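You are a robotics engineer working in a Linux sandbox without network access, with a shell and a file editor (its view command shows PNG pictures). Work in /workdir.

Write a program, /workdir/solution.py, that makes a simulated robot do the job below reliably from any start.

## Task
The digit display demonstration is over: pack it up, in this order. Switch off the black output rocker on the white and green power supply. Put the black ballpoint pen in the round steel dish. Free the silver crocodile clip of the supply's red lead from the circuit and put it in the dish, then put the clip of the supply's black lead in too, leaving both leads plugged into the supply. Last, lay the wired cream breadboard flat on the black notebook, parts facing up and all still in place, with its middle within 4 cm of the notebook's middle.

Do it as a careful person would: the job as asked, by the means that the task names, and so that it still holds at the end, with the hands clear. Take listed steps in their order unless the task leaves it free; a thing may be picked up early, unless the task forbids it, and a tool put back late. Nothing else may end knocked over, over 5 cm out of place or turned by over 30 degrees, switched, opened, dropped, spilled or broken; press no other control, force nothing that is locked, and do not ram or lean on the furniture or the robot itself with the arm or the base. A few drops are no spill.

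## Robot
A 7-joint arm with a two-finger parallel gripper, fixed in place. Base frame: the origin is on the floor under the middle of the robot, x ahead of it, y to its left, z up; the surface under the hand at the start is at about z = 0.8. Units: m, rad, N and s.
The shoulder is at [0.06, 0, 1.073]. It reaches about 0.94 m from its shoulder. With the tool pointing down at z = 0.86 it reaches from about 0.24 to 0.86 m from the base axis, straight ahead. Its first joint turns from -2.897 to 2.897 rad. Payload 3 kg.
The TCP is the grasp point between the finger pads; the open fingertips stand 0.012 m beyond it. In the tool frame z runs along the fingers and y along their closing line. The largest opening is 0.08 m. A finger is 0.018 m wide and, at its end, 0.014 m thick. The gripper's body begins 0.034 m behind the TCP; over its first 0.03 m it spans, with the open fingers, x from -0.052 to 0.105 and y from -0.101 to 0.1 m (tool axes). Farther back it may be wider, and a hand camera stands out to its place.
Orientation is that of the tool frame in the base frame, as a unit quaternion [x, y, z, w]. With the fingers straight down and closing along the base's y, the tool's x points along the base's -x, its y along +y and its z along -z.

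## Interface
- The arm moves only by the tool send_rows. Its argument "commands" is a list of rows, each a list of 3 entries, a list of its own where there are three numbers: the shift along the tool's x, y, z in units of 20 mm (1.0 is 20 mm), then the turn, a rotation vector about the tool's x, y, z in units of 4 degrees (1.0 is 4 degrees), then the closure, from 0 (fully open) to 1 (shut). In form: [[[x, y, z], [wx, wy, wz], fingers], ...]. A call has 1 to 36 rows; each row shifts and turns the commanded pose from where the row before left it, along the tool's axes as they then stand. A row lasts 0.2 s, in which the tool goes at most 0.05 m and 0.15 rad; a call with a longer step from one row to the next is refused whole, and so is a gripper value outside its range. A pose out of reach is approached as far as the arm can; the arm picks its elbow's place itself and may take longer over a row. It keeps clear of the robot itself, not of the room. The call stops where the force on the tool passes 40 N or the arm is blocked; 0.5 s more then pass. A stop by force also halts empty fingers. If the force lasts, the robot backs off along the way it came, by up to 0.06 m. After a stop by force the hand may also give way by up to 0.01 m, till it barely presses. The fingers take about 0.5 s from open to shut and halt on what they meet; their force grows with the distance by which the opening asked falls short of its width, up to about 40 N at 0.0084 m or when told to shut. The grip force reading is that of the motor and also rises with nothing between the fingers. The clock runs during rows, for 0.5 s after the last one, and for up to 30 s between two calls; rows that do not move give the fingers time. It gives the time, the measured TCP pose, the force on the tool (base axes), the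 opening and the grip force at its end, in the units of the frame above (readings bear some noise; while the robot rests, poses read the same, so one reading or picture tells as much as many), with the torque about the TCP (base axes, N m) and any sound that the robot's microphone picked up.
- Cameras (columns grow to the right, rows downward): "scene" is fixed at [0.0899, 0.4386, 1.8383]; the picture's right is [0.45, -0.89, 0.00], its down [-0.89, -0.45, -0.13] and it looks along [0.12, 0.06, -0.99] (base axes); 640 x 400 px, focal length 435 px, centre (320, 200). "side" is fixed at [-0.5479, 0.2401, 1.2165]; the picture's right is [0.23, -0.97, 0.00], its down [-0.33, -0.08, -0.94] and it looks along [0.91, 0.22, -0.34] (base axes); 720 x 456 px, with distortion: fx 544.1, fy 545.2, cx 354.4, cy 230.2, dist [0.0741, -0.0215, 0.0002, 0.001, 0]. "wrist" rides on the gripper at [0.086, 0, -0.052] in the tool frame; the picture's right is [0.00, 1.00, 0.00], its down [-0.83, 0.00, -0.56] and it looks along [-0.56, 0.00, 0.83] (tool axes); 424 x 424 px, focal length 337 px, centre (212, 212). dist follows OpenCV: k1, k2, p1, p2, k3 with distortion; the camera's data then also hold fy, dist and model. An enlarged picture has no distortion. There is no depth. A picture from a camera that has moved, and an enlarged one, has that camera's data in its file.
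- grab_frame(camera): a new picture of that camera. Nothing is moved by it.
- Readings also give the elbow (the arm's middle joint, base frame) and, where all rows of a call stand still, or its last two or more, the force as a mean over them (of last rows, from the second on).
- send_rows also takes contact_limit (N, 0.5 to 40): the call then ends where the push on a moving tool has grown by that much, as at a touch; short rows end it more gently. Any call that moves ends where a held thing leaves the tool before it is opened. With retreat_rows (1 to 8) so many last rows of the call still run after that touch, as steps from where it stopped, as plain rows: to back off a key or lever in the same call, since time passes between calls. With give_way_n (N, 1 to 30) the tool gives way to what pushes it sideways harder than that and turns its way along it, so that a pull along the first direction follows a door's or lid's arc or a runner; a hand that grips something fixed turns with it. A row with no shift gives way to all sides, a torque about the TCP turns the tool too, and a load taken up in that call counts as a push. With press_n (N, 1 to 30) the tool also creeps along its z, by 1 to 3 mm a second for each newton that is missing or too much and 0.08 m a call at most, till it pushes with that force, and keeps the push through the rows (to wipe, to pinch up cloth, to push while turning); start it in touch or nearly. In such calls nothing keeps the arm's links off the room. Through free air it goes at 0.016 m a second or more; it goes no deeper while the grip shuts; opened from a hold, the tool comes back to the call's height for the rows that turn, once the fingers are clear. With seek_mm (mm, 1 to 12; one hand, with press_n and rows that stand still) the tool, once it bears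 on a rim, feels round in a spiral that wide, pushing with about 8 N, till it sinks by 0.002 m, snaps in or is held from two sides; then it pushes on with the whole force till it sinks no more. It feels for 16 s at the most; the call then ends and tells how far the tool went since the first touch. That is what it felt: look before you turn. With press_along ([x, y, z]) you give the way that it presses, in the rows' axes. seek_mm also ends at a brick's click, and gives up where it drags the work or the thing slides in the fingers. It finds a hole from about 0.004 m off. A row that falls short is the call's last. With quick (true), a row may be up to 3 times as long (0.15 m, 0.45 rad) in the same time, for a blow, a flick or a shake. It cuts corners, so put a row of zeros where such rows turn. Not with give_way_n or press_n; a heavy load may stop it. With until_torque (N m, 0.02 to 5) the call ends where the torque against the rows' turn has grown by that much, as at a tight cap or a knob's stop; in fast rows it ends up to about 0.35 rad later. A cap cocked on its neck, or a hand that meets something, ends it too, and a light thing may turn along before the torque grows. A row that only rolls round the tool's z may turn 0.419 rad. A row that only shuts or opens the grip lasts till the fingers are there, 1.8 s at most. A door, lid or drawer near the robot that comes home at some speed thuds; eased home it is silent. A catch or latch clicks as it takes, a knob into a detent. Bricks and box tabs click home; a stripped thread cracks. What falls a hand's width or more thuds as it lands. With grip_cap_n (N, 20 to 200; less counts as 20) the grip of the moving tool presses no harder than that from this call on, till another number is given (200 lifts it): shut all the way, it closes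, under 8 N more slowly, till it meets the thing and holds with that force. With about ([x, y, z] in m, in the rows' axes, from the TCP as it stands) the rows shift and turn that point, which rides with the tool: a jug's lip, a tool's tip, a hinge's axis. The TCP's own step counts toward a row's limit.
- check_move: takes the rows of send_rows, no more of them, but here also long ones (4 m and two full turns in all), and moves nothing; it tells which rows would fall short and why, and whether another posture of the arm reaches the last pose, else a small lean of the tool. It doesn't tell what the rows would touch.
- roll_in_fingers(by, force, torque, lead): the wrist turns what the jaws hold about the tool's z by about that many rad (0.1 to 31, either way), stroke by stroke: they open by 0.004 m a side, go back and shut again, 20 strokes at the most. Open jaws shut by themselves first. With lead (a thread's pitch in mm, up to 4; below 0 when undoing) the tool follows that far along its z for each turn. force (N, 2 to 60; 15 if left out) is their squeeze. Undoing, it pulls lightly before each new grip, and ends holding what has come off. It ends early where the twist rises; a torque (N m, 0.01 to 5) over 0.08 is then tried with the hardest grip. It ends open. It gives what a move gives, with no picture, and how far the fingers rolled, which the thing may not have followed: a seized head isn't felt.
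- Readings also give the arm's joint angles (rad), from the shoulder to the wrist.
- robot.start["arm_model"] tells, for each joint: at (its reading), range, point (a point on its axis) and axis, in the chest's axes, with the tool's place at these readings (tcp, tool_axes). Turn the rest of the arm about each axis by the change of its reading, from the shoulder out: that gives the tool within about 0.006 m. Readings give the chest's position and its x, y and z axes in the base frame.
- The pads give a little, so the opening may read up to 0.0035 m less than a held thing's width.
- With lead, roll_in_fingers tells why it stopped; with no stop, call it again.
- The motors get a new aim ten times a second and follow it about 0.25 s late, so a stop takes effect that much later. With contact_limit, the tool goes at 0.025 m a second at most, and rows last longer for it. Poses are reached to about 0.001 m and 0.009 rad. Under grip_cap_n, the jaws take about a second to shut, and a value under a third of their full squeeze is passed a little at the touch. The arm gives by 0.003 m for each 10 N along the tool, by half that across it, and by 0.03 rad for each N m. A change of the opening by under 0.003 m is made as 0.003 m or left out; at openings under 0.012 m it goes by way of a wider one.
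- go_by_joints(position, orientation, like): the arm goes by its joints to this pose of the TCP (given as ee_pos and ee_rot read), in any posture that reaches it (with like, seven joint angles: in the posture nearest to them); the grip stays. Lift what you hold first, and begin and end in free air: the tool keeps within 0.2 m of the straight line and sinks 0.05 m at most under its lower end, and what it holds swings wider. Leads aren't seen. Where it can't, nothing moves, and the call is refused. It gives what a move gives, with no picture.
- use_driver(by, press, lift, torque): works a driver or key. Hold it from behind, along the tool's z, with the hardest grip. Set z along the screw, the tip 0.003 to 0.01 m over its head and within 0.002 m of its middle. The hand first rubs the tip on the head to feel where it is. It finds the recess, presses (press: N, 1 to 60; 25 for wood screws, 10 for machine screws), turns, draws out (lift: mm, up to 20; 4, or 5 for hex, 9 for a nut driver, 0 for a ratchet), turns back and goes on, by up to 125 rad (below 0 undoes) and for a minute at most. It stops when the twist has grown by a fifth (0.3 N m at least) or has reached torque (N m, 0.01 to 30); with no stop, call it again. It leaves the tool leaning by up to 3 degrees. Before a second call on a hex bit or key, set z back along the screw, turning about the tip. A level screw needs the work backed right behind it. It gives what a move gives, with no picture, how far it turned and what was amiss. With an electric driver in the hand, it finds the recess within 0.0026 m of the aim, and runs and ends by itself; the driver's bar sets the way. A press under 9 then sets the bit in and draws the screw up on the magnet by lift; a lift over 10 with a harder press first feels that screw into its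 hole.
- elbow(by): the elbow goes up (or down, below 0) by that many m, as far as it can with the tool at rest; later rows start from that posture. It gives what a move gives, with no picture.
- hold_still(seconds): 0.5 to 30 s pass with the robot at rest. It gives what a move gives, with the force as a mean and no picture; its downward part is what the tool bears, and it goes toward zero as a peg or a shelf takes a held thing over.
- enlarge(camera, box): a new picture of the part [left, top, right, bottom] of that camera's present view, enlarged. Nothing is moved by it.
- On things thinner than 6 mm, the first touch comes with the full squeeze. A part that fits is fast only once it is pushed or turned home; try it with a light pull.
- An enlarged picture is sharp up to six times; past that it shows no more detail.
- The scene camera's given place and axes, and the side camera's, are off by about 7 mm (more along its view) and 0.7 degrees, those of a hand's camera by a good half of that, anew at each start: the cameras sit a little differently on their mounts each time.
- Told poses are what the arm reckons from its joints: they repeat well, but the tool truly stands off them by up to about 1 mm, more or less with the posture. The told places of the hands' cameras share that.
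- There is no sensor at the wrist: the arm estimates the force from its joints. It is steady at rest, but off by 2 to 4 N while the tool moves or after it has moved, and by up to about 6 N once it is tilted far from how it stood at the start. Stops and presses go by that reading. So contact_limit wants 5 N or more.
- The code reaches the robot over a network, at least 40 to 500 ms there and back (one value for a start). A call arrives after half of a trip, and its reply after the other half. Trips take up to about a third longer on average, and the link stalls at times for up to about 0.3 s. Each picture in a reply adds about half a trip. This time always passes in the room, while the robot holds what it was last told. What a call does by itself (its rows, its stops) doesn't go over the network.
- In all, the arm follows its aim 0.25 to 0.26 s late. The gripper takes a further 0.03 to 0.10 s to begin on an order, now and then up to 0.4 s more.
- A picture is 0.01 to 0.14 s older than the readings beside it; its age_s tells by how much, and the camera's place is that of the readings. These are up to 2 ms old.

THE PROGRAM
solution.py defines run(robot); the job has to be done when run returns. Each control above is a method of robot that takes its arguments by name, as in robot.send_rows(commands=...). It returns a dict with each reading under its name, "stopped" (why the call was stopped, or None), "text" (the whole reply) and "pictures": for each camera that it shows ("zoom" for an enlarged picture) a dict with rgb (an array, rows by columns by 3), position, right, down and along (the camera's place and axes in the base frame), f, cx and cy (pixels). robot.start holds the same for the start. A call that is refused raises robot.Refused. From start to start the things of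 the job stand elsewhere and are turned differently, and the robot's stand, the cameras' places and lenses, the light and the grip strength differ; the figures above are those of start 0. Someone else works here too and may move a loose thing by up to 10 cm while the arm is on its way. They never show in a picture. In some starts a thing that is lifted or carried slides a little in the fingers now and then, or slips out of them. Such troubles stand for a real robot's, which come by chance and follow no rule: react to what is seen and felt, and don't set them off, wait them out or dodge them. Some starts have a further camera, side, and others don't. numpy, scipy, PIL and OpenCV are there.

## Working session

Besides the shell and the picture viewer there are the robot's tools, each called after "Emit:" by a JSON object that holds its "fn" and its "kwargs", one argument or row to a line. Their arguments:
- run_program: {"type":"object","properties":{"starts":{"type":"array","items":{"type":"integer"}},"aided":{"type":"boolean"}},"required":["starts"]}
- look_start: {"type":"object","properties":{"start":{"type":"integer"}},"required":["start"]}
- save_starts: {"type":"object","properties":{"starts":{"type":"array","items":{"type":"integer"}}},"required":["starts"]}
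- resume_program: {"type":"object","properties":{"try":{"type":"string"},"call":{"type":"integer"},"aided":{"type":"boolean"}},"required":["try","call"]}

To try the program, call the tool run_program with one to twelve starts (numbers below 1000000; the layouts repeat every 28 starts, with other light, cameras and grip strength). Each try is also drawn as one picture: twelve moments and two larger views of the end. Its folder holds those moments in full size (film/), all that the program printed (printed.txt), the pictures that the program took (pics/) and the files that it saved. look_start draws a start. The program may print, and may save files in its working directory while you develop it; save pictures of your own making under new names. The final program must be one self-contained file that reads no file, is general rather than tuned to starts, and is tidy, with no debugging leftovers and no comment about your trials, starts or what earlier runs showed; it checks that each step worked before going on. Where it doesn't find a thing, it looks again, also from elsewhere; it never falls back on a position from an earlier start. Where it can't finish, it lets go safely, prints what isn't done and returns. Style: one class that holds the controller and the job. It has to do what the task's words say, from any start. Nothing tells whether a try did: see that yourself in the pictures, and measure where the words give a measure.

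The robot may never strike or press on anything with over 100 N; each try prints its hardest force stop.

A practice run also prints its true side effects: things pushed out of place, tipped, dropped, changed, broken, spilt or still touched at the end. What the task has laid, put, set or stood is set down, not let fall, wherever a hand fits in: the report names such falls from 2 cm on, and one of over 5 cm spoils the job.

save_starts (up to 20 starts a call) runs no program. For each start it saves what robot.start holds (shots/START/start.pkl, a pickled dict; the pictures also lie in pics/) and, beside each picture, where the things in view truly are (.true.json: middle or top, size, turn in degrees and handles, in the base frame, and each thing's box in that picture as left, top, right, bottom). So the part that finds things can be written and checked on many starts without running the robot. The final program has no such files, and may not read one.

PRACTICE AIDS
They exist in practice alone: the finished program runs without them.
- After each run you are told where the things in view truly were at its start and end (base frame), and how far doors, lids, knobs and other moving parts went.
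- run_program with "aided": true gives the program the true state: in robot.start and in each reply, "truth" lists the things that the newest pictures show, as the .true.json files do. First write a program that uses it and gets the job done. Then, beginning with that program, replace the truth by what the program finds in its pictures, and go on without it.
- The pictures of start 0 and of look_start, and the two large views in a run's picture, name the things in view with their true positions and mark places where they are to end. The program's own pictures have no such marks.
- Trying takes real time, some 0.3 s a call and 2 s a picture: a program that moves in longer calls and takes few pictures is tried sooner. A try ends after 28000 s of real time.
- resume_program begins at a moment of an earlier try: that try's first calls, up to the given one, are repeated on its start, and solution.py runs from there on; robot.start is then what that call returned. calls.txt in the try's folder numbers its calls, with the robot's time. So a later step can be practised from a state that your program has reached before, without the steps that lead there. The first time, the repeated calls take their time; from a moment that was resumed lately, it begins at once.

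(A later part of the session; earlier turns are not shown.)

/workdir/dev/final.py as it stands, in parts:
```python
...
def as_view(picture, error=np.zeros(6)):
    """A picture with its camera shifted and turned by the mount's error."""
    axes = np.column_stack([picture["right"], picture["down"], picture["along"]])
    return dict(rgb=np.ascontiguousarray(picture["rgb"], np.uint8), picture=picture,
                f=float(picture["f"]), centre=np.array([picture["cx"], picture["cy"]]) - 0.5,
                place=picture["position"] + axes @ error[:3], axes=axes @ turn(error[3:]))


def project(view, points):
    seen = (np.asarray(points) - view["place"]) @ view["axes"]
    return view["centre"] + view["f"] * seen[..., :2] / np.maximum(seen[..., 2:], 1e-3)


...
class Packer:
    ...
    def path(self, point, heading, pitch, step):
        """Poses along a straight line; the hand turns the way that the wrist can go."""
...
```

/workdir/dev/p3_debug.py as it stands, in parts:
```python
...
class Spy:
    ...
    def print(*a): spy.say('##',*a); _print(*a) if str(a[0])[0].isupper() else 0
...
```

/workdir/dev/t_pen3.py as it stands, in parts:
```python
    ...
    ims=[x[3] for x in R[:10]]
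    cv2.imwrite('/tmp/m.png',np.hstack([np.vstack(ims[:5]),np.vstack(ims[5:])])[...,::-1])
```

```bash
cd /workdir; cat > dev/lastdish.py <<'E'
import sys,glob,json,numpy as np,cv2
# usage: lastdish.py rundir:x,y ...   -> /tmp/m.png, the last close hand picture of the dish, as seen from above
sys.path.insert(0,'dev')
from final import *
T=[]
for a in sys.argv[1:]:
    d,xy=a.split(':'); d=glob.glob('runs/'+d)[-1]; c=np.r_[[float(v) for v in xy.split(',')],.82]
    for f in sorted(glob.glob(d+'/pics/*_wrist.json'),key=lambda f:-int(f.split('/')[-1].split('_')[0])):
        p=json.load(open(f)); p['rgb']=cv2.imread(f[:-4]+'png'); v=as_view(p); u=project(v,c); r=np.linalg.norm(c-v['place'])
        if abs(u-212).max()<45 and .17<r<.3:
            h=int(337*.095/r); im=cv2.resize(cv2.getRectSubPix(v['rgb'],(2*h,2*h),tuple(map(float,u))),(300,300))
            cv2.putText(im,d.split('start')[1],(3,15),0,.5,(0,255,255)); T.append(im); break
while len(T)%4: T.append(T[0]*0)
cv2.imwrite('/tmp/m.png',np.vstack([np.hstack(T[i:i+4]) for i in range(0,len(T),4)]))
E
python3 dev/lastdish.py '051*610087:0.019,0.429' '051*610073:0.082,0.349' '051*600087:0.236,0.395' '051*610047:0.341,-0.174'
```

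```text
(no output)
```

View /tmp/m.png

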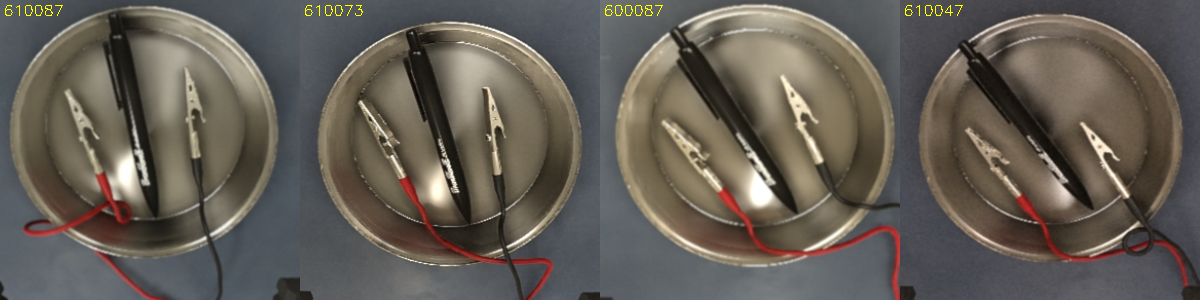

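Emit:
{"fn": "run_program", "kwargs": {
  "starts": [1025,1026,1028,1029,1030,1032,1033,1034,1035,1051]
}}

```text
start 1025: the program ran to its end; ended at 442 s after 257 calls; force stops 0; side effects: none; picture: runs/052_start1025/film.png
truly, at the start (base frame, m): supply output switch middle [0.04, 0.844, 0.87], turned to 10.0 degrees (shut -10.0, open 10.0); ballpoint pen middle [0.334, 0.658, 0.811], turned -77.0 degrees; steel parts dish middle [-0.006, 0.448, 0.821], turned 75.0 degrees; red lead alligator clip middle [0.277, 0.638, 0.803], turned -14.0 degrees; black lead alligator clip middle [0.048, 0.717, 0.804], turned -156.0 degrees; wired breadboard middle [0.335, 0.748, 0.804], turned 0.0 degrees; notebook middle [0.492, 0.416, 0.806], turned 170.0 degrees; red supply lead middle [0.062, 0.661, 0.814]; black lead clip jaw middle [0.051, 0.695, 0.804], turned to -2.2 degrees (shut 0.0, open 21.0); black supply lead middle [0.032, 0.743, 0.815]; pliers middle [-0.312, 0.68, 0.808], turned 80.0 degrees; red supply lead plug middle [-0.047, 0.834, 0.874], turned 0.0 degrees; black supply lead plug middle [-0.013, 0.834, 0.874], turned 0.0 degrees; supply mains switch middle [-0.098, 0.844, 0.87], turned to 10.0 degrees (shut -10.0, open 10.0)
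truly, at the end (base frame, m): supply output switch middle [0.04, 0.844, 0.87], turned to -10.0 degrees (shut -10.0, open 10.0); ballpoint pen middle [-0.004, 0.444, 0.829], turned -86.0 degrees; steel parts dish middle [-0.006, 0.448, 0.821], turned 75.0 degrees; red lead alligator clip middle [0.03, 0.441, 0.818], turned -171.0 degrees; black lead alligator clip middle [-0.034, 0.446, 0.821], turned -177.0 degrees; wired breadboard middle [0.491, 0.415, 0.817], turned 76.0 degrees; notebook middle [0.492, 0.416, 0.806], turned 170.0 degrees; bit eight jumper middle [0.492, 0.413, 0.83], turned 76.0 degrees; bit four jumper middle [0.49, 0.409, 0.829], turned 76.0 degrees; segment e resistor middle [0.466, 0.393, 0.828], turned 77.0 degrees; segment d resistor middle [0.472, 0.394, 0.827], turned 76.0 degrees; bit two jumper middle [0.49, 0.409, 0.826], turned 76.0 degrees; segment c resistor middle [0.468, 0.398, 0.826], turned 76.0 degrees; segment e jumper middle [0.454, 0.427, 0.828], turned 76.0 degrees; tall unused rail jumper middle [0.503, 0.436, 0.826], turned 76.0 degrees; bit one jumper middle [0.493, 0.418, 0.823], turned 76.0 degrees
truly, parts that move: supply output switch turns from -10 (shut) to 10 (open) degrees: 10 at the start, -10 to 10 on the way, -10 at the end; black lead clip jaw turns from 0 (shut) to 21 (open) degrees: -2.2 at the start, -2.2 to 12 on the way, -2.2 at the end; supply mains switch turns from -10 (shut) to 10 (open) degrees: 10 at the start, 10 to 10 on the way, 10 at the end; red lead clip jaw turns from 0 (shut) to 21 (open) degrees: 0 at the start, -2.2 to 13.3 on the way, -2.2 at the end; pen click button slides from 0 (shut) to 6 (open) mm: -0 at the start, -0 to -0 on the way, -0 at the end; current limit selector turns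 from 0 (shut) to 120 (open) degrees: 80 at the start, 80 to 80 on the way, 80 at the end; voltage selector turns from 0 (shut) to 160 (open) degrees: 80 at the start, 80 to 80 on the way, 80 at the end; bench lamp head turns from 0 (shut) to 45 (open) degrees: -0 at the start, -0 to -0 on the way, -0 at the end
Trying again: the pen slipped out
Trying again: the pen slipped out
Trying again: the black clip slipped out
All packed up.

start 1026: the program ran to its end; ended at 387 s after 213 calls; force stops 0; side effects: none; picture: runs/052_start1026/film.png
truly, at the start (base frame, m): supply output switch middle [0.14, 0.794, 0.87], turned to 10.0 degrees (shut -10.0, open 10.0); ballpoint pen middle [0.434, 0.608, 0.811], turned -77.0 degrees; steel parts dish middle [0.155, 0.35, 0.821], turned -174.0 degrees; red lead alligator clip middle [0.377, 0.588, 0.803], turned -14.0 degrees; black lead alligator clip middle [0.2, 0.67, 0.804], turned 84.0 degrees; wired breadboard middle [0.435, 0.698, 0.804], turned 0.0 degrees; notebook middle [0.525, 0.354, 0.806], turned 22.0 degrees
truly, at the end (base frame, m): supply output switch middle [0.14, 0.794, 0.87], turned to -10.0 degrees (shut -10.0, open 10.0); ballpoint pen middle [0.154, 0.348, 0.829], turned -79.0 degrees; steel parts dish middle [0.155, 0.35, 0.821], turned -174.0 degrees; red lead alligator clip middle [0.192, 0.354, 0.818], turned -154.0 degrees; black lead alligator clip middle [0.125, 0.346, 0.82], turned -161.0 degrees; wired breadboard middle [0.525, 0.352, 0.817], turned -64.0 degrees; notebook middle [0.525, 0.354, 0.806], turned 22.0 degrees; bit eight jumper middle [0.523, 0.354, 0.83], turned -64.0 degrees; bit four jumper middle [0.523, 0.358, 0.829], turned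 -64.0 degrees; segment e resistor middle [0.53, 0.386, 0.828], turned -64.0 degrees; segment d resistor middle [0.527, 0.381, 0.827], turned -64.0 degrees; bit two jumper middle [0.522, 0.358, 0.826], turned -64.0 degrees; segment c resistor middle [0.532, 0.38, 0.826], turned -64.0 degrees; tall unused rail jumper middle [0.529, 0.329, 0.826], turned -64.0 degrees; segment e jumper middle [0.562, 0.366, 0.828], turned -64.0 degrees; bit one jumper middle [0.525, 0.349, 0.823], turned -64.0 degrees
truly, parts that move: supply output switch turns from -10 (shut) to 10 (open) degrees: 10 at the start, -10 to 10 on the way, -10 at the end; pen click button slides from 0 (shut) to 6 (open) mm: -0 at the start, -0 to -0 on the way, -0 at the end; red lead clip jaw turns from 0 (shut) to 21 (open) degrees: 0.1 at the start, -2.2 to 15.9 on the way, -2.2 at the end; black lead clip jaw turns from 0 (shut) to 21 (open) degrees: -2.2 at the start, -2.2 to 14.4 on the way, -2.2 at the end; supply mains switch turns from -10 (shut) to 10 (open) degrees: 10 at the start, 10 to 10 on the way, 10 at the end; current limit selector turns from 0 (shut) to 120 (open) degrees: 80 at the start, 80 to 80 on the way, 80 at the end; voltage selector turns from 0 (shut) to 160 (open) degrees: 80 at the start, 80 to 80 on the way, 80 at the end; bench lamp head turns from 0 (shut) to 45 (open) degrees: -0 at the start, -0 to -0 on the way, -0 at the end
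All packed up.

start 1028: the program ran to its end; ended at 348 s after 209 calls; force stops 0; side effects: none; picture: runs/052_start1028/film.png
truly, at the start (base frame, m): supply output switch middle [0.09, 0.894, 0.87], turned to 10.0 degrees (shut -10.0, open 10.0); ballpoint pen middle [0.384, 0.708, 0.811], turned -77.0 degrees; steel parts dish middle [0.314, 0.475, 0.821], turned -11.0 degrees; red lead alligator clip middle [0.327, 0.688, 0.803], turned -14.0 degrees; black lead alligator clip middle [0.071, 0.763, 0.804], turned -6.0 degrees; wired breadboard middle [0.385, 0.798, 0.804], turned 0.0 degrees; notebook middle [0.559, 0.486, 0.806], turned -111.0 degrees; black supply lead middle [0.062, 0.73, 0.816]; red supply lead middle [0.112, 0.711, 0.814]
truly, at the end (base frame, m): supply output switch middle [0.09, 0.894, 0.87], turned to -10.0 degrees (shut -10.0, open 10.0); ballpoint pen middle [0.317, 0.474, 0.829], turned -54.0 degrees; steel parts dish middle [0.314, 0.475, 0.821], turned -11.0 degrees; red lead alligator clip middle [0.343, 0.499, 0.823], turned -139.0 degrees; black lead alligator clip middle [0.282, 0.474, 0.824], turned -142.0 degrees; wired breadboard middle [0.56, 0.484, 0.817], turned -16.0 degrees; notebook middle [0.559, 0.486, 0.806], turned -111.0 degrees; bit eight jumper middle [0.557, 0.484, 0.83], turned -16.0 degrees; bit four jumper middle [0.554, 0.486, 0.829], turned -16.0 degrees; segment e resistor middle [0.538, 0.51, 0.828], turned -16.0 degrees; segment d resistor middle [0.54, 0.505, 0.827], turned -16.0 degrees; bit two jumper middle [0.554, 0.486, 0.826], turned -16.0 degrees; segment c resistor middle [0.543, 0.508, 0.826], turned -16.0 degrees; tall unused rail jumper middle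 [0.58, 0.472, 0.826], turned -16.0 degrees; segment e jumper middle [0.574, 0.521, 0.828], turned -16.0 degrees; bit one jumper middle [0.562, 0.482, 0.823], turned -16.0 degrees
truly, parts that move: supply output switch turns from -10 (shut) to 10 (open) degrees: 10 at the start, -10 to 10 on the way, -10 at the end; pen click button slides from 0 (shut) to 6 (open) mm: -0 at the start, -0 to -0 on the way, -0 at the end; red lead clip jaw turns from 0 (shut) to 21 (open) degrees: 0.1 at the start, -2.2 to 18.2 on the way, -2.2 at the end; number two slide switch slides from 0 (shut) to 2 (open) mm: -0 at the start, -0 to -0 on the way, -0 at the end; number three slide switch slides from 0 (shut) to 2 (open) mm: -0 at the start, -0 to -0 on the way, -0 at the end; number four slide switch slides from 0 (shut) to 2 (open) mm: -0 at the start, -0 to -0 on the way, -0 at the end; number five slide switch slides from 0 (shut) to 2 (open) mm: -0 at the start, -0 to -0 on the way, -0 at the end; number six slide switch slides from 0 (shut) to 2 (open) mm: -0 at the start, -0 to -0 on the way, -0 at the end
All packed up.

start 1029: the program ran to its end; ended at 325 s after 190 calls; force stops 0; side effects: none; picture: runs/052_start1029/film.png
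truly, at the start (base frame, m): supply output switch middle [0.04, 0.794, 0.87], turned to 10.0 degrees (shut -10.0, open 10.0); ballpoint pen middle [0.334, 0.608, 0.811], turned -77.0 degrees; steel parts dish middle [0.252, 0.415, 0.821], turned 23.0 degrees; red lead alligator clip middle [0.277, 0.588, 0.803], turned -14.0 degrees; black lead alligator clip middle [0.168, 0.7, 0.804], turned -169.0 degrees; wired breadboard middle [0.335, 0.698, 0.804], turned 0.0 degrees; notebook middle [0.493, 0.342, 0.806], turned -67.0 degrees; pen click button middle [0.349, 0.541, 0.804], slid to -0.0 (shut 0.0, open 0.006); red lead clip jaw middle [0.288, 0.607, 0.804], turned to -0.0 degrees (shut 0.0, open 21.0); supply wire middle [0.292, 0.632, 0.807], turned 0.0 degrees; red supply lead middle [0.062, 0.611, 0.814]; large unused loop jumper middle [0.363, 0.651, 0.813], turned 0.0 degrees; ten-way switch block middle [0.307, 0.67, 0.81], turned 0.0 degrees
truly, at the end (base frame, m): supply output switch middle [0.04, 0.794, 0.87], turned to -10.0 degrees (shut -10.0, open 10.0); ballpoint pen middle [0.254, 0.413, 0.829], turned -53.0 degrees; steel parts dish middle [0.252, 0.415, 0.821], turned 23.0 degrees; red lead alligator clip middle [0.285, 0.435, 0.822], turned -133.0 degrees; black lead alligator clip middle [0.227, 0.4, 0.821], turned -144.0 degrees; wired breadboard middle [0.494, 0.341, 0.817], turned -11.0 degrees; notebook middle [0.493, 0.342, 0.806], turned -67.0 degrees; bit eight jumper middle [0.492, 0.34, 0.83], turned -11.0 degrees; bit four jumper middle [0.488, 0.342, 0.829], turned -11.0 degrees; segment e resistor middle [0.47, 0.365, 0.828], turned -11.0 degrees; segment d resistor middle [0.473, 0.36, 0.827], turned -11.0 degrees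; bit two jumper middle [0.488, 0.342, 0.826], turned -11.0 degrees; segment c resistor middle [0.476, 0.363, 0.826], turned -11.0 degrees; tall unused rail jumper middle [0.515, 0.33, 0.826], turned -11.0 degrees; segment e jumper middle [0.505, 0.379, 0.828], turned -11.0 degrees; bit one jumper middle [0.497, 0.339, 0.823], turned -11.0 degrees
truly, parts that move: supply output switch turns from -10 (shut) to 10 (open) degrees: 10 at the start, -10 to 10 on the way, -10 at the end; pen click button slides from 0 (shut) to 6 (open) mm: -0 at the start, -0 to -0 on the way, -0 at the end; red lead clip jaw turns from 0 (shut) to 21 (open) degrees: -0 at the start, -2.2 to 11.1 on the way, -2.2 at the end; supply mains switch turns from -10 (shut) to 10 (open) degrees: 10 at the start, 10 to 10 on the way, 10 at the end; voltage selector turns from 0 (shut) to 160 (open) degrees: 80 at the start, 80 to 80 on the way, 80 at the end; current limit selector turns from 0 (shut) to 120 (open) degrees: 80 at the start, 80 to 80 on the way, 80 at the end; bench lamp head turns from 0 (shut) to 45 (open) degrees: -0 at the start, -0 to -0 on the way, -0 at the end; black lead clip jaw turns from 0 (shut) to 21 (open) degrees: -2.2 at the start, -2.2 to 11.8 on the way, -2.2 at the end
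All packed up.

start 1030: the program ran to its end; ended at 335 s after 196 calls; force stops 0; side effects: none; picture: runs/052_start1030/film.png
truly, at the start (base frame, m): supply output switch middle [0.09, 0.794, 0.87], turned to 10.0 degrees (shut -10.0, open 10.0); ballpoint pen middle [0.384, 0.608, 0.811], turned -77.0 degrees; steel parts dish middle [0.11, 0.366, 0.821], turned -82.0 degrees; red lead alligator clip middle [0.327, 0.588, 0.803], turned -14.0 degrees; black lead alligator clip middle [0.087, 0.556, 0.804], turned -6.0 degrees; wired breadboard middle [0.385, 0.698, 0.804], turned 0.0 degrees; notebook middle [0.389, 0.35, 0.806], turned -154.0 degrees; pliers middle [-0.262, 0.63, 0.808], turned 80.0 degrees; black supply lead middle [0.083, 0.61, 0.816]; black lead clip jaw middle [0.095, 0.576, 0.804], turned to -2.2 degrees (shut 0.0, open 21.0); supply mains switch middle [-0.048, 0.794, 0.87], turned to 10.0 degrees (shut -10.0, open 10.0); red supply lead plug middle [0.003, 0.784, 0.874], turned 0.0 degrees; red supply lead middle [0.112, 0.611, 0.814]; black supply lead plug middle [0.037, 0.784, 0.874], turned 0.0 degrees; voltage selector middle [-0.014, 0.831, 0.873], turned to 80.0 degrees (shut 0.0, open 160.0)
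truly, at the end (base frame, m): supply output switch middle [0.09, 0.794, 0.87], turned to -10.0 degrees (shut -10.0, open 10.0); ballpoint pen middle [0.112, 0.362, 0.829], turned -78.0 degrees; steel parts dish middle [0.11, 0.366, 0.821], turned -81.0 degrees; red lead alligator clip middle [0.148, 0.368, 0.818], turned -157.0 degrees; black lead alligator clip middle [0.086, 0.358, 0.822], turned -172.0 degrees; wired breadboard middle [0.385, 0.348, 0.817], turned -58.0 degrees; notebook middle [0.389, 0.35, 0.806], turned -154.0 degrees; bit eight jumper middle [0.383, 0.349, 0.83], turned -58.0 degrees; bit four jumper middle [0.383, 0.353, 0.829], turned -58.0 degrees; segment e resistor middle [0.387, 0.381, 0.828], turned -58.0 degrees; segment d resistor middle [0.385, 0.376, 0.827], turned -58.0 degrees; bit two jumper middle [0.382, 0.353, 0.826], turned -58.0 degrees; segment c resistor middle [0.389, 0.376, 0.826], turned -58.0 degrees; tall unused rail jumper middle [0.392, 0.324, 0.826], turned -58.0 degrees; segment e jumper middle [0.421, 0.365, 0.828], turned -58.0 degrees; bit one jumper middle [0.386, 0.344, 0.823], turned -58.0 degrees
truly, parts that move: supply output switch turns from -10 (shut) to 10 (open) degrees: 10 at the start, -10 to 10 on the way, -10 at the end; black lead clip jaw turns from 0 (shut) to 21 (open) degrees: -2.2 at the start, -2.2 to 12.3 on the way, -2.2 at the end; supply mains switch turns from -10 (shut) to 10 (open) degrees: 10 at the start, 10 to 10 on the way, 10 at the end; voltage selector turns from 0 (shut) to 160 (open) degrees: 80 at the start, 80 to 80 on the way, 80 at the end; pen click button slides from 0 (shut) to 6 (open) mm: -0 at the start, -0 to -0 on the way, -0 at the end; red lead clip jaw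 turns from 0 (shut) to 21 (open) degrees: 0.1 at the start, -2.2 to 12.2 on the way, -2.2 at the end; current limit selector turns from 0 (shut) to 120 (open) degrees: 80 at the start, 80 to 80 on the way, 80 at the end; bench lamp head turns from 0 (shut) to 45 (open) degrees: -0 at the start, -0 to -0 on the way, -0 at the end
All packed up.

start 1032: the program ran to its end; ended at 419 s after 224 calls; force stops 0; side effects: none; picture: runs/052_start1032/film.png
truly, at the start (base frame, m): supply output switch middle [0.14, 0.794, 0.87], turned to 10.0 degrees (shut -10.0, open 10.0); ballpoint pen middle [0.434, 0.608, 0.811], turned -77.0 degrees; steel parts dish middle [0.159, 0.375, 0.821], turned -26.0 degrees; red lead alligator clip middle [0.377, 0.588, 0.803], turned -14.0 degrees; black lead alligator clip middle [0.176, 0.525, 0.804], turned 2.0 degrees; wired breadboard middle [0.435, 0.698, 0.804], turned 0.0 degrees; notebook middle [0.674, 0.386, 0.806], turned -95.0 degrees; pen click button middle [0.449, 0.541, 0.804], slid to -0.0 (shut 0.0, open 0.006); red lead clip jaw middle [0.388, 0.607, 0.804], turned to 0.0 degrees (shut 0.0, open 21.0); supply wire middle [0.392, 0.632, 0.807], turned 0.0 degrees; black lead clip jaw middle [0.181, 0.547, 0.804], turned to -2.2 degrees (shut 0.0, open 21.0); large unused loop jumper middle [0.463, 0.651, 0.813], turned 0.0 degrees; ten-way switch block middle [0.407, 0.67, 0.81], turned 0.0 degrees; red supply lead middle [0.162, 0.611, 0.814]; black supply lead middle [0.134, 0.595, 0.821]; bit eight jumper middle [0.433, 0.696, 0.817], turned 0.0 degrees
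truly, at the end (base frame, m): supply output switch middle [0.14, 0.794, 0.87], turned to -10.0 degrees (shut -10.0, open 10.0); ballpoint pen middle [0.163, 0.372, 0.829], turned -78.0 degrees; steel parts dish middle [0.159, 0.375, 0.821], turned -26.0 degrees; red lead alligator clip middle [0.197, 0.377, 0.818], turned -155.0 degrees; black lead alligator clip middle [0.134, 0.367, 0.818], turned -153.0 degrees; wired breadboard middle [0.673, 0.383, 0.817], turned -4.0 degrees; notebook middle [0.674, 0.386, 0.806], turned -95.0 degrees; bit eight jumper middle [0.671, 0.382, 0.83], turned -4.0 degrees; bit four jumper middle [0.667, 0.384, 0.829], turned -4.0 degrees; segment e resistor middle [0.647, 0.404, 0.828], turned -4.0 degrees; segment d resistor middle [0.65, 0.399, 0.827], turned -4.0 degrees; bit two jumper middle [0.667, 0.384, 0.826], turned -4.0 degrees; segment c resistor middle [0.653, 0.403, 0.826], turned -4.0 degrees; tall unused rail jumper middle [0.696, 0.375, 0.826], turned -4.0 degrees; segment e jumper middle [0.679, 0.422, 0.828], turned -4.0 degrees; bit one jumper middle [0.676, 0.382, 0.823], turned -4.0 degrees
truly, parts that move: supply output switch turns from -10 (shut) to 10 (open) degrees: 10 at the start, -10 to 10 on the way, -10 at the end; pen click button slides from 0 (shut) to 6 (open) mm: -0 at the start, -0 to -0 on the way, -0 at the end; red lead clip jaw turns from 0 (shut) to 21 (open) degrees: 0 at the start, -2.2 to 9.5 on the way, -2.2 at the end; black lead clip jaw turns from 0 (shut) to 21 (open) degrees: -2.2 at the start, -2.2 to 11.3 on the way, -2.2 at the end; supply mains switch turns from -10 (shut) to 10 (open) degrees: 10 at the start, 10 to 10 on the way, 10 at the end; current limit selector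 turns from 0 (shut) to 120 (open) degrees: 80 at the start, 80 to 80 on the way, 80 at the end; voltage selector turns from 0 (shut) to 160 (open) degrees: 80 at the start, 80 to 80 on the way, 80 at the end; bench lamp head turns from 0 (shut) to 45 (open) degrees: -0 at the start, -0 to -0 on the way, -0 at the end
Trying again: the black clip slipped out
All packed up.

start 1033: the program ran to its end; ended at 392 s after 214 calls; force stops 0; side effects: none; picture: runs/052_start1033/film.png
truly, at the start (base frame, m): supply output switch middle [0.66, 0.604, 0.87], turned to 10.0 degrees (shut -10.0, open 10.0); ballpoint pen middle [0.736, 0.265, 0.811], turned -122.0 degrees; steel parts dish middle [0.312, 0.383, 0.821], turned -66.0 degrees; red lead alligator clip middle [0.682, 0.29, 0.803], turned -59.0 degrees; black lead alligator clip middle [0.61, 0.368, 0.804], turned -148.0 degrees; wired breadboard middle [0.801, 0.328, 0.804], turned -45.0 degrees; notebook middle [0.631, 0.025, 0.806], turned -176.0 degrees
truly, at the end (base frame, m): supply output switch middle [0.66, 0.604, 0.87], turned to -10.0 degrees (shut -10.0, open 10.0); ballpoint pen middle [0.312, 0.381, 0.829], turned -138.0 degrees; steel parts dish middle [0.312, 0.383, 0.821], turned -66.0 degrees; red lead alligator clip middle [0.334, 0.353, 0.818], turned 144.0 degrees; black lead alligator clip middle [0.296, 0.402, 0.821], turned 134.0 degrees; wired breadboard middle [0.631, 0.025, 0.817], turned -82.0 degrees; notebook middle [0.631, 0.025, 0.806], turned -176.0 degrees; bit eight jumper middle [0.629, 0.027, 0.83], turned -82.0 degrees; bit four jumper middle [0.63, 0.031, 0.829], turned -82.0 degrees; segment e resistor middle [0.646, 0.055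, 0.828], turned -82.0 degrees; segment d resistor middle [0.642, 0.051, 0.827], turned -82.0 degrees; bit two jumper middle [0.63, 0.031, 0.826], turned -82.0 degrees; segment c resistor middle [0.646, 0.049, 0.826], turned -82.0 degrees; tall unused rail jumper middle [0.627, 0.001, 0.826], turned -82.0 degrees; segment e jumper middle [0.67, 0.027, 0.828], turned -82.0 degrees; bit one jumper middle [0.63, 0.022, 0.823], turned -82.0 degrees
truly, parts that move: supply output switch turns from -10 (shut) to 10 (open) degrees: 10 at the start, -10 to 10 on the way, -10 at the end; red lead clip jaw turns from 0 (shut) to 21 (open) degrees: 0 at the start, -2.2 to 11 on the way, -2.2 at the end; black lead clip jaw turns from 0 (shut) to 21 (open) degrees: -2.2 at the start, -2.2 to 11.2 on the way, -2.2 at the end; pen click button slides from 0 (shut) to 6 (open) mm: -0 at the start, -0 to -0 on the way, -0 at the end; supply mains switch turns from -10 (shut) to 10 (open) degrees: 10 at the start, 10 to 10 on the way, 10 at the end; voltage selector turns from 0 (shut) to 160 (open) degrees: 80 at the start, 80 to 80 on the way, 80 at the end; current limit selector turns from 0 (shut) to 120 (open) degrees: 80 at the start, 80 to 80 on the way, 80 at the end; bench lamp head turns from 0 (shut) to 45 (open) degrees: -0 at the start, -0 to -0 on the way, -0 at the end
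All packed up.

start 1034: the program ran to its end; ended at 398 s after 204 calls; force stops 0; side effects: none; picture: runs/052_start1034/film.png
truly, at the start (base frame, m): supply output switch middle [0.66, 0.604, 0.87], turned to 10.0 degrees (shut -10.0, open 10.0); ballpoint pen middle [0.736, 0.265, 0.811], turned -122.0 degrees; steel parts dish middle [0.374, 0.332, 0.821], turned -174.0 degrees; red lead alligator clip middle [0.682, 0.29, 0.803], turned -59.0 degrees; black lead alligator clip middle [0.56, 0.593, 0.804], turned -177.0 degrees; wired breadboard middle [0.801, 0.328, 0.804], turned -45.0 degrees; notebook middle [0.525, 0.056, 0.806], turned 49.0 degrees; pliers middle [0.295, 0.737, 0.808], turned 35.0 degrees
truly, at the end (base frame, m): supply output switch middle [0.66, 0.604, 0.87], turned to -10.0 degrees (shut -10.0, open 10.0); ballpoint pen middle [0.372, 0.33, 0.829], turned -127.0 degrees; steel parts dish middle [0.374, 0.332, 0.821], turned -174.0 degrees; red lead alligator clip middle [0.402, 0.307, 0.818], turned 157.0 degrees; black lead alligator clip middle [0.356, 0.349, 0.821], turned 143.0 degrees; wired breadboard middle [0.526, 0.055, 0.817], turned -45.0 degrees; notebook middle [0.525, 0.056, 0.806], turned 49.0 degrees; bit eight jumper middle [0.524, 0.055, 0.83], turned -45.0 degrees; bit four jumper middle [0.522, 0.059, 0.829], turned -45.0 degrees; segment e resistor middle [0.52, 0.088, 0.828], turned -45.0 degrees; segment d resistor middle [0.519, 0.082, 0.827], turned -45.0 degrees; bit two jumper middle [0.522, 0.059, 0.826], turned -45.0 degrees; segment c resistor middle [0.524, 0.083, 0.826], turned -45.0 degrees; tall unused rail jumper middle [0.538, 0.034, 0.826], turned -45.0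 degrees; segment e jumper middle [0.557, 0.08, 0.828], turned -45.0 degrees; bit one jumper middle [0.528, 0.052, 0.823], turned -45.0 degrees
truly, parts that move: supply output switch turns from -10 (shut) to 10 (open) degrees: 10 at the start, -10 to 10 on the way, -10 at the end; pen click button slides from 0 (shut) to 6 (open) mm: -0 at the start, -0 to -0 on the way, -0 at the end; red lead clip jaw turns from 0 (shut) to 21 (open) degrees: -0 at the start, -2.2 to 10.8 on the way, -2.2 at the end; supply mains switch turns from -10 (shut) to 10 (open) degrees: 10 at the start, 10 to 10 on the way, 10 at the end; voltage selector turns from 0 (shut) to 160 (open) degrees: 80 at the start, 80 to 80 on the way, 80 at the end; current limit selector turns from 0 (shut) to 120 (open) degrees: 80 at the start, 80 to 80 on the way, 80 at the end; bench lamp head turns from 0 (shut) to 45 (open) degrees: -0 at the start, -0 to -0 on the way, -0 at the end; black lead clip jaw turns from 0 (shut) to 21 (open) degrees: -2.2 at the start, -2.2 to 11.9 on the way, -2.2 at the end
All packed up.

start 1035: the program ran to its end; ended at 391 s after 228 calls; force stops 1, the hardest at 40 N; side effects: none; picture: runs/052_start1035/film.png
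truly, at the start (base frame, m): supply output switch middle [-0.01, 0.794, 0.87], turned to 10.0 degrees (shut -10.0, open 10.0); ballpoint pen middle [0.284, 0.608, 0.811], turned -77.0 degrees; steel parts dish middle [0.064, 0.352, 0.821], turned -78.0 degrees; red lead alligator clip middle [0.227, 0.588, 0.803], turned -14.0 degrees; black lead alligator clip middle [0.054, 0.656, 0.804], turned -88.0 degrees; wired breadboard middle [0.285, 0.698, 0.804], turned 0.0 degrees; notebook middle [0.384, 0.329, 0.806], turned 0.0 degrees; red supply lead middle [0.012, 0.611, 0.814]; pliers middle [-0.362, 0.63, 0.808], turned 80.0 degrees; red supply lead plug middle [-0.097, 0.784, 0.874], turned 0.0 degrees; black supply lead middle [-0.017, 0.682, 0.815]; supply mains switch middle [-0.148, 0.794, 0.87], turned to 10.0 degrees (shut -10.0, open 10.0); black supply lead plug middle [-0.063, 0.784, 0.874], turned 0.0 degrees; voltage selector middle [-0.114, 0.831, 0.873], turned to 80.0 degrees (shut 0.0, open 160.0); black lead clip jaw middle [0.076, 0.651, 0.804], turned to -2.2 degrees (shut 0.0, open 21.0); current limit selector middle [-0.046, 0.831, 0.873], turned to 80.0 degrees (shut 0.0, open 120.0)
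truly, at the end (base frame, m): supply output switch middle [-0.01, 0.794, 0.87], turned to -10.0 degrees (shut -10.0, open 10.0); ballpoint pen middle [0.067, 0.349, 0.829], turned -71.0 degrees; steel parts dish middle [0.064, 0.352, 0.821], turned -78.0 degrees; red lead alligator clip middle [0.1, 0.356, 0.819], turned -144.0 degrees; black lead alligator clip middle [0.036, 0.345, 0.821], turned -159.0 degrees; wired breadboard middle [0.386, 0.328, 0.817], turned -87.0 degrees; notebook middle [0.384, 0.329, 0.806], turned 0.0 degrees; bit eight jumper middle [0.385, 0.33, 0.83], turned -87.0 degrees; bit four jumper middle [0.386, 0.334, 0.829], turned -87.0 degrees; segment e resistor middle [0.404, 0.357, 0.828], turned -87.0 degrees; segment d resistor middle [0.399, 0.353, 0.827], turned -87.0 degrees; bit two jumper middle [0.386, 0.334, 0.826], turned -87.0 degrees; segment c resistor middle [0.403, 0.351, 0.826], turned -87.0 degrees; tall unused rail jumper middle [0.381, 0.305, 0.826], turned -87.0 degrees; segment e jumper middle [0.426, 0.327, 0.828], turned -87.0 degrees; bit one jumper middle [0.385, 0.325, 0.823], turned -87.0 degrees
truly, parts that move: supply output switch turns from -10 (shut) to 10 (open) degrees: 10 at the start, -10 to 10 on the way, -10 at the end; supply mains switch turns from -10 (shut) to 10 (open) degrees: 10 at the start, 10 to 10 on the way, 10 at the end; voltage selector turns from 0 (shut) to 160 (open) degrees: 80 at the start, 80 to 80 on the way, 80 at the end; black lead clip jaw turns from 0 (shut) to 21 (open) degrees: -2.2 at the start, -2.2 to 12 on the way, -2.2 at the end; current limit selector turns from 0 (shut) to 120 (open) degrees: 80 at the start, 80 to 80 on the way, 80 at the end; red lead clip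 jaw turns from 0 (shut) to 21 (open) degrees: 0.1 at the start, -2.2 to 15.6 on the way, -2.2 at the end; pen click button slides from 0 (shut) to 6 (open) mm: -0 at the start, -0 to -0 on the way, -0 at the end; bench lamp head turns from 0 (shut) to 45 (open) degrees: -0 at the start, -0 to -0 on the way, -0 at the end
Trying again: the black clip is not in the fingers
Trying again: the black clip slipped out
All packed up.

start 1051: the program ran to its end; ended at 391 s after 203 calls; force stops 1, the hardest at 40 N; side effects: none; picture: runs/052_start1051/film.png
truly, at the start (base frame, m): supply output switch middle [0.09, 0.894, 0.87], turned to 10.0 degrees (shut -10.0, open 10.0); ballpoint pen middle [0.384, 0.708, 0.811], turned -77.0 degrees; steel parts dish middle [0.037, 0.485, 0.821], turned 145.0 degrees; red lead alligator clip middle [0.327, 0.688, 0.803], turned -14.0 degrees; black lead alligator clip middle [0.13, 0.798, 0.804], turned -73.0 degrees; wired breadboard middle [0.385, 0.798, 0.804], turned 0.0 degrees; notebook middle [0.392, 0.443, 0.806], turned -160.0 degrees; red supply lead middle [0.112, 0.711, 0.814]
truly, at the end (base frame, m): supply output switch middle [0.09, 0.894, 0.87], turned to -10.0 degrees (shut -10.0, open 10.0); ballpoint pen middle [0.038, 0.482, 0.829], turned -88.0 degrees; steel parts dish middle [0.037, 0.485, 0.821], turned 145.0 degrees; red lead alligator clip middle [0.074, 0.48, 0.818], turned -167.0 degrees; black lead alligator clip middle [0.008, 0.485, 0.821], turned -178.0 degrees; wired breadboard middle [0.387, 0.442, 0.817], turned -67.0 degrees; notebook middle [0.392, 0.443, 0.806], turned -160.0 degrees; bit eight jumper middle [0.385, 0.443, 0.83], turned -67.0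 degrees; bit four jumper middle [0.385, 0.447, 0.829], turned -67.0 degrees; segment e resistor middle [0.394, 0.475, 0.828], turned -67.0 degrees; segment d resistor middle [0.39, 0.47, 0.827], turned -67.0 degrees; bit two jumper middle [0.385, 0.447, 0.826], turned -67.0 degrees; segment c resistor middle [0.395, 0.469, 0.826], turned -67.0 degrees; tall unused rail jumper middle [0.39, 0.418, 0.826], turned -67.0 degrees; segment e jumper middle [0.424, 0.454, 0.828], turned -67.0 degrees; bit one jumper middle [0.387, 0.438, 0.823], turned -67.0 degrees
truly, parts that move: supply output switch turns from -10 (shut) to 10 (open) degrees: 10 at the start, -10 to 10 on the way, -10 at the end; red lead clip jaw turns from 0 (shut) to 21 (open) degrees: -0 at the start, -2.2 to 13.3 on the way, -2.2 at the end; pen click button slides from 0 (shut) to 6 (open) mm: -0 at the start, -0 to -0 on the way, -0 at the end; number two slide switch slides from 0 (shut) to 2 (open) mm: -0 at the start, -0 to -0 on the way, -0 at the end; number five slide switch slides from 0 (shut) to 2 (open) mm: -0 at the start, -0 to -0 on the way, -0 at the end; number six slide switch slides from 0 (shut) to 2 (open) mm: -0 at the start, -0 to -0 on the way, -0 at the end; number seven slide switch slides from 0 (shut) to 2 (open) mm: -0 at the start, -0 to -0 on the way, -0 at the end; number eight slide switch slides from 0 (shut) to 2 (open) mm: -0 at the start, -0 to -0 on the way, -0 at the end
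All packed up.
```

```bash
cd /workdir; md5sum solution.py; cmp solution.py runs/052_start1051/solution.py && echo same; grep -n -E 'open\(|truth|pickle|print\(' solution.py; python3 dev/lastdish.py '052*1025:-0.006,0.448' '052*1026:0.155,0.35' '052*1028:0.314,0.475' '052*1029:0.252,0.415' '052*1030:0.11,0.366' '052*1032:0.159,0.375' '052*1033:0.312,0.383' '052*1034:0.374,0.332' '052*1035:0.064,0.352' '052*1051:0.037,0.485'; python3 - <<'E'
import cv2,glob,numpy as np
m=cv2.imread('/tmp/m.png'); m=cv2.resize(m,None,fx=.75,fy=.75)
T=[cv2.resize(cv2.imread(sorted(glob.glob(d+'/pics/*_wrist.png'))[-1]),(225,225)) for d in sorted(glob.glob('/workdir/runs/052_*'))]
T+=[T[0]*0]*2
cv2.imwrite('/tmp/m.png',np.hstack([m,np.vstack([np.hstack(T[i:i+4]) for i in (0,4,8)])]))
E
```

```text
47dcf79548b1a5ce4f2a91964d4d7c51  solution.py
same
1102:                print(f"Trying again: {trouble}")
1118:        print("Not done: " + "; ".join(step[0] for step in steps) if steps else "All packed up.")
```

View /tmp/m.png

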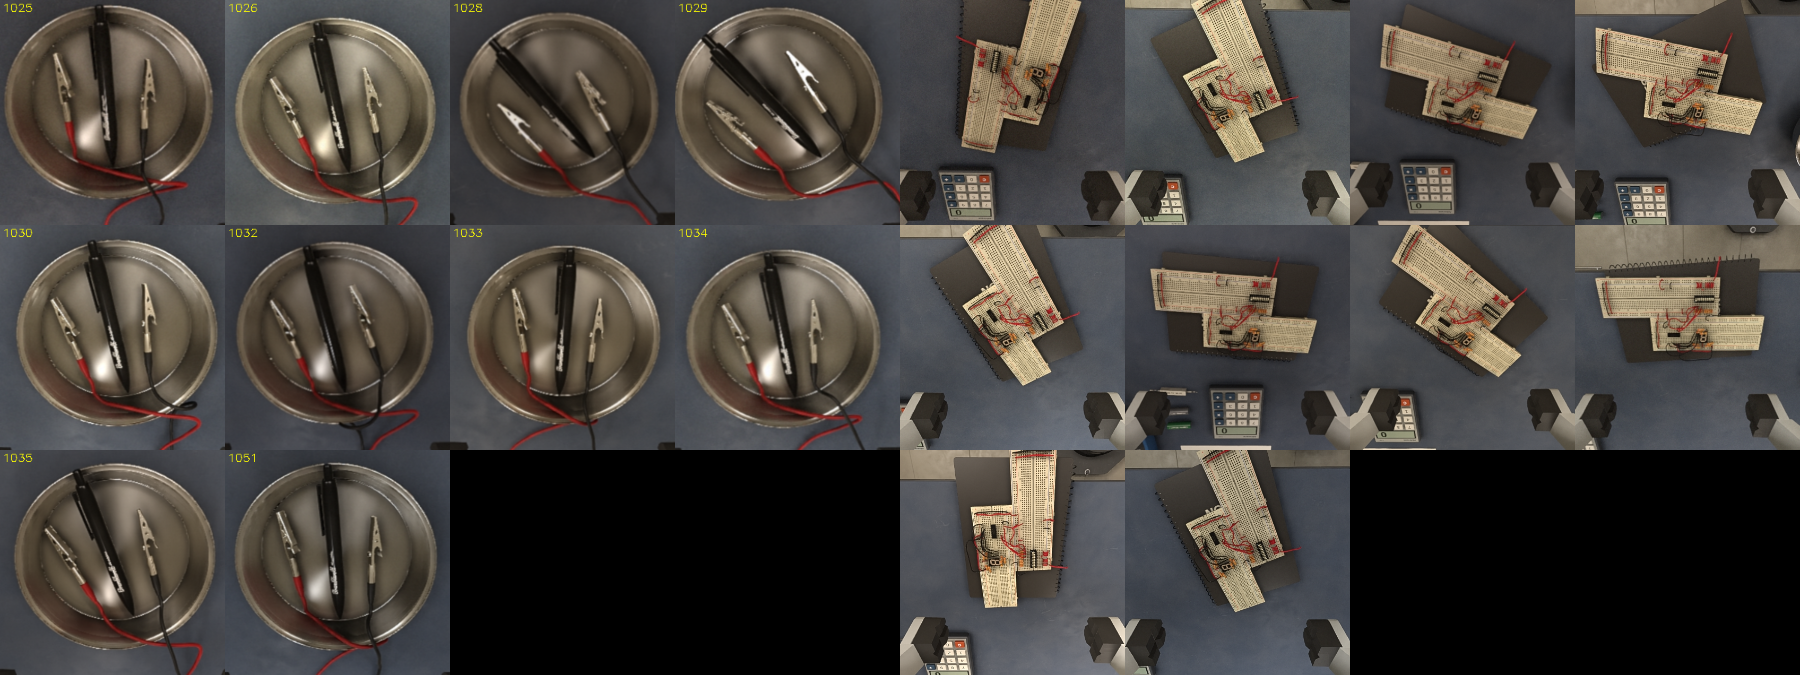

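```bash
cd /workdir && md5sum solution.py && wc -l solution.py && python3 -c "import ast;ast.parse(open('solution.py').read());print('parses')" && grep -nE "open\(|imwrite|pickle|truth|np\.load|np\.save" solution.py | head
```

```text
47dcf79548b1a5ce4f2a91964d4d7c51  solution.py
1122 solution.py
parses
```

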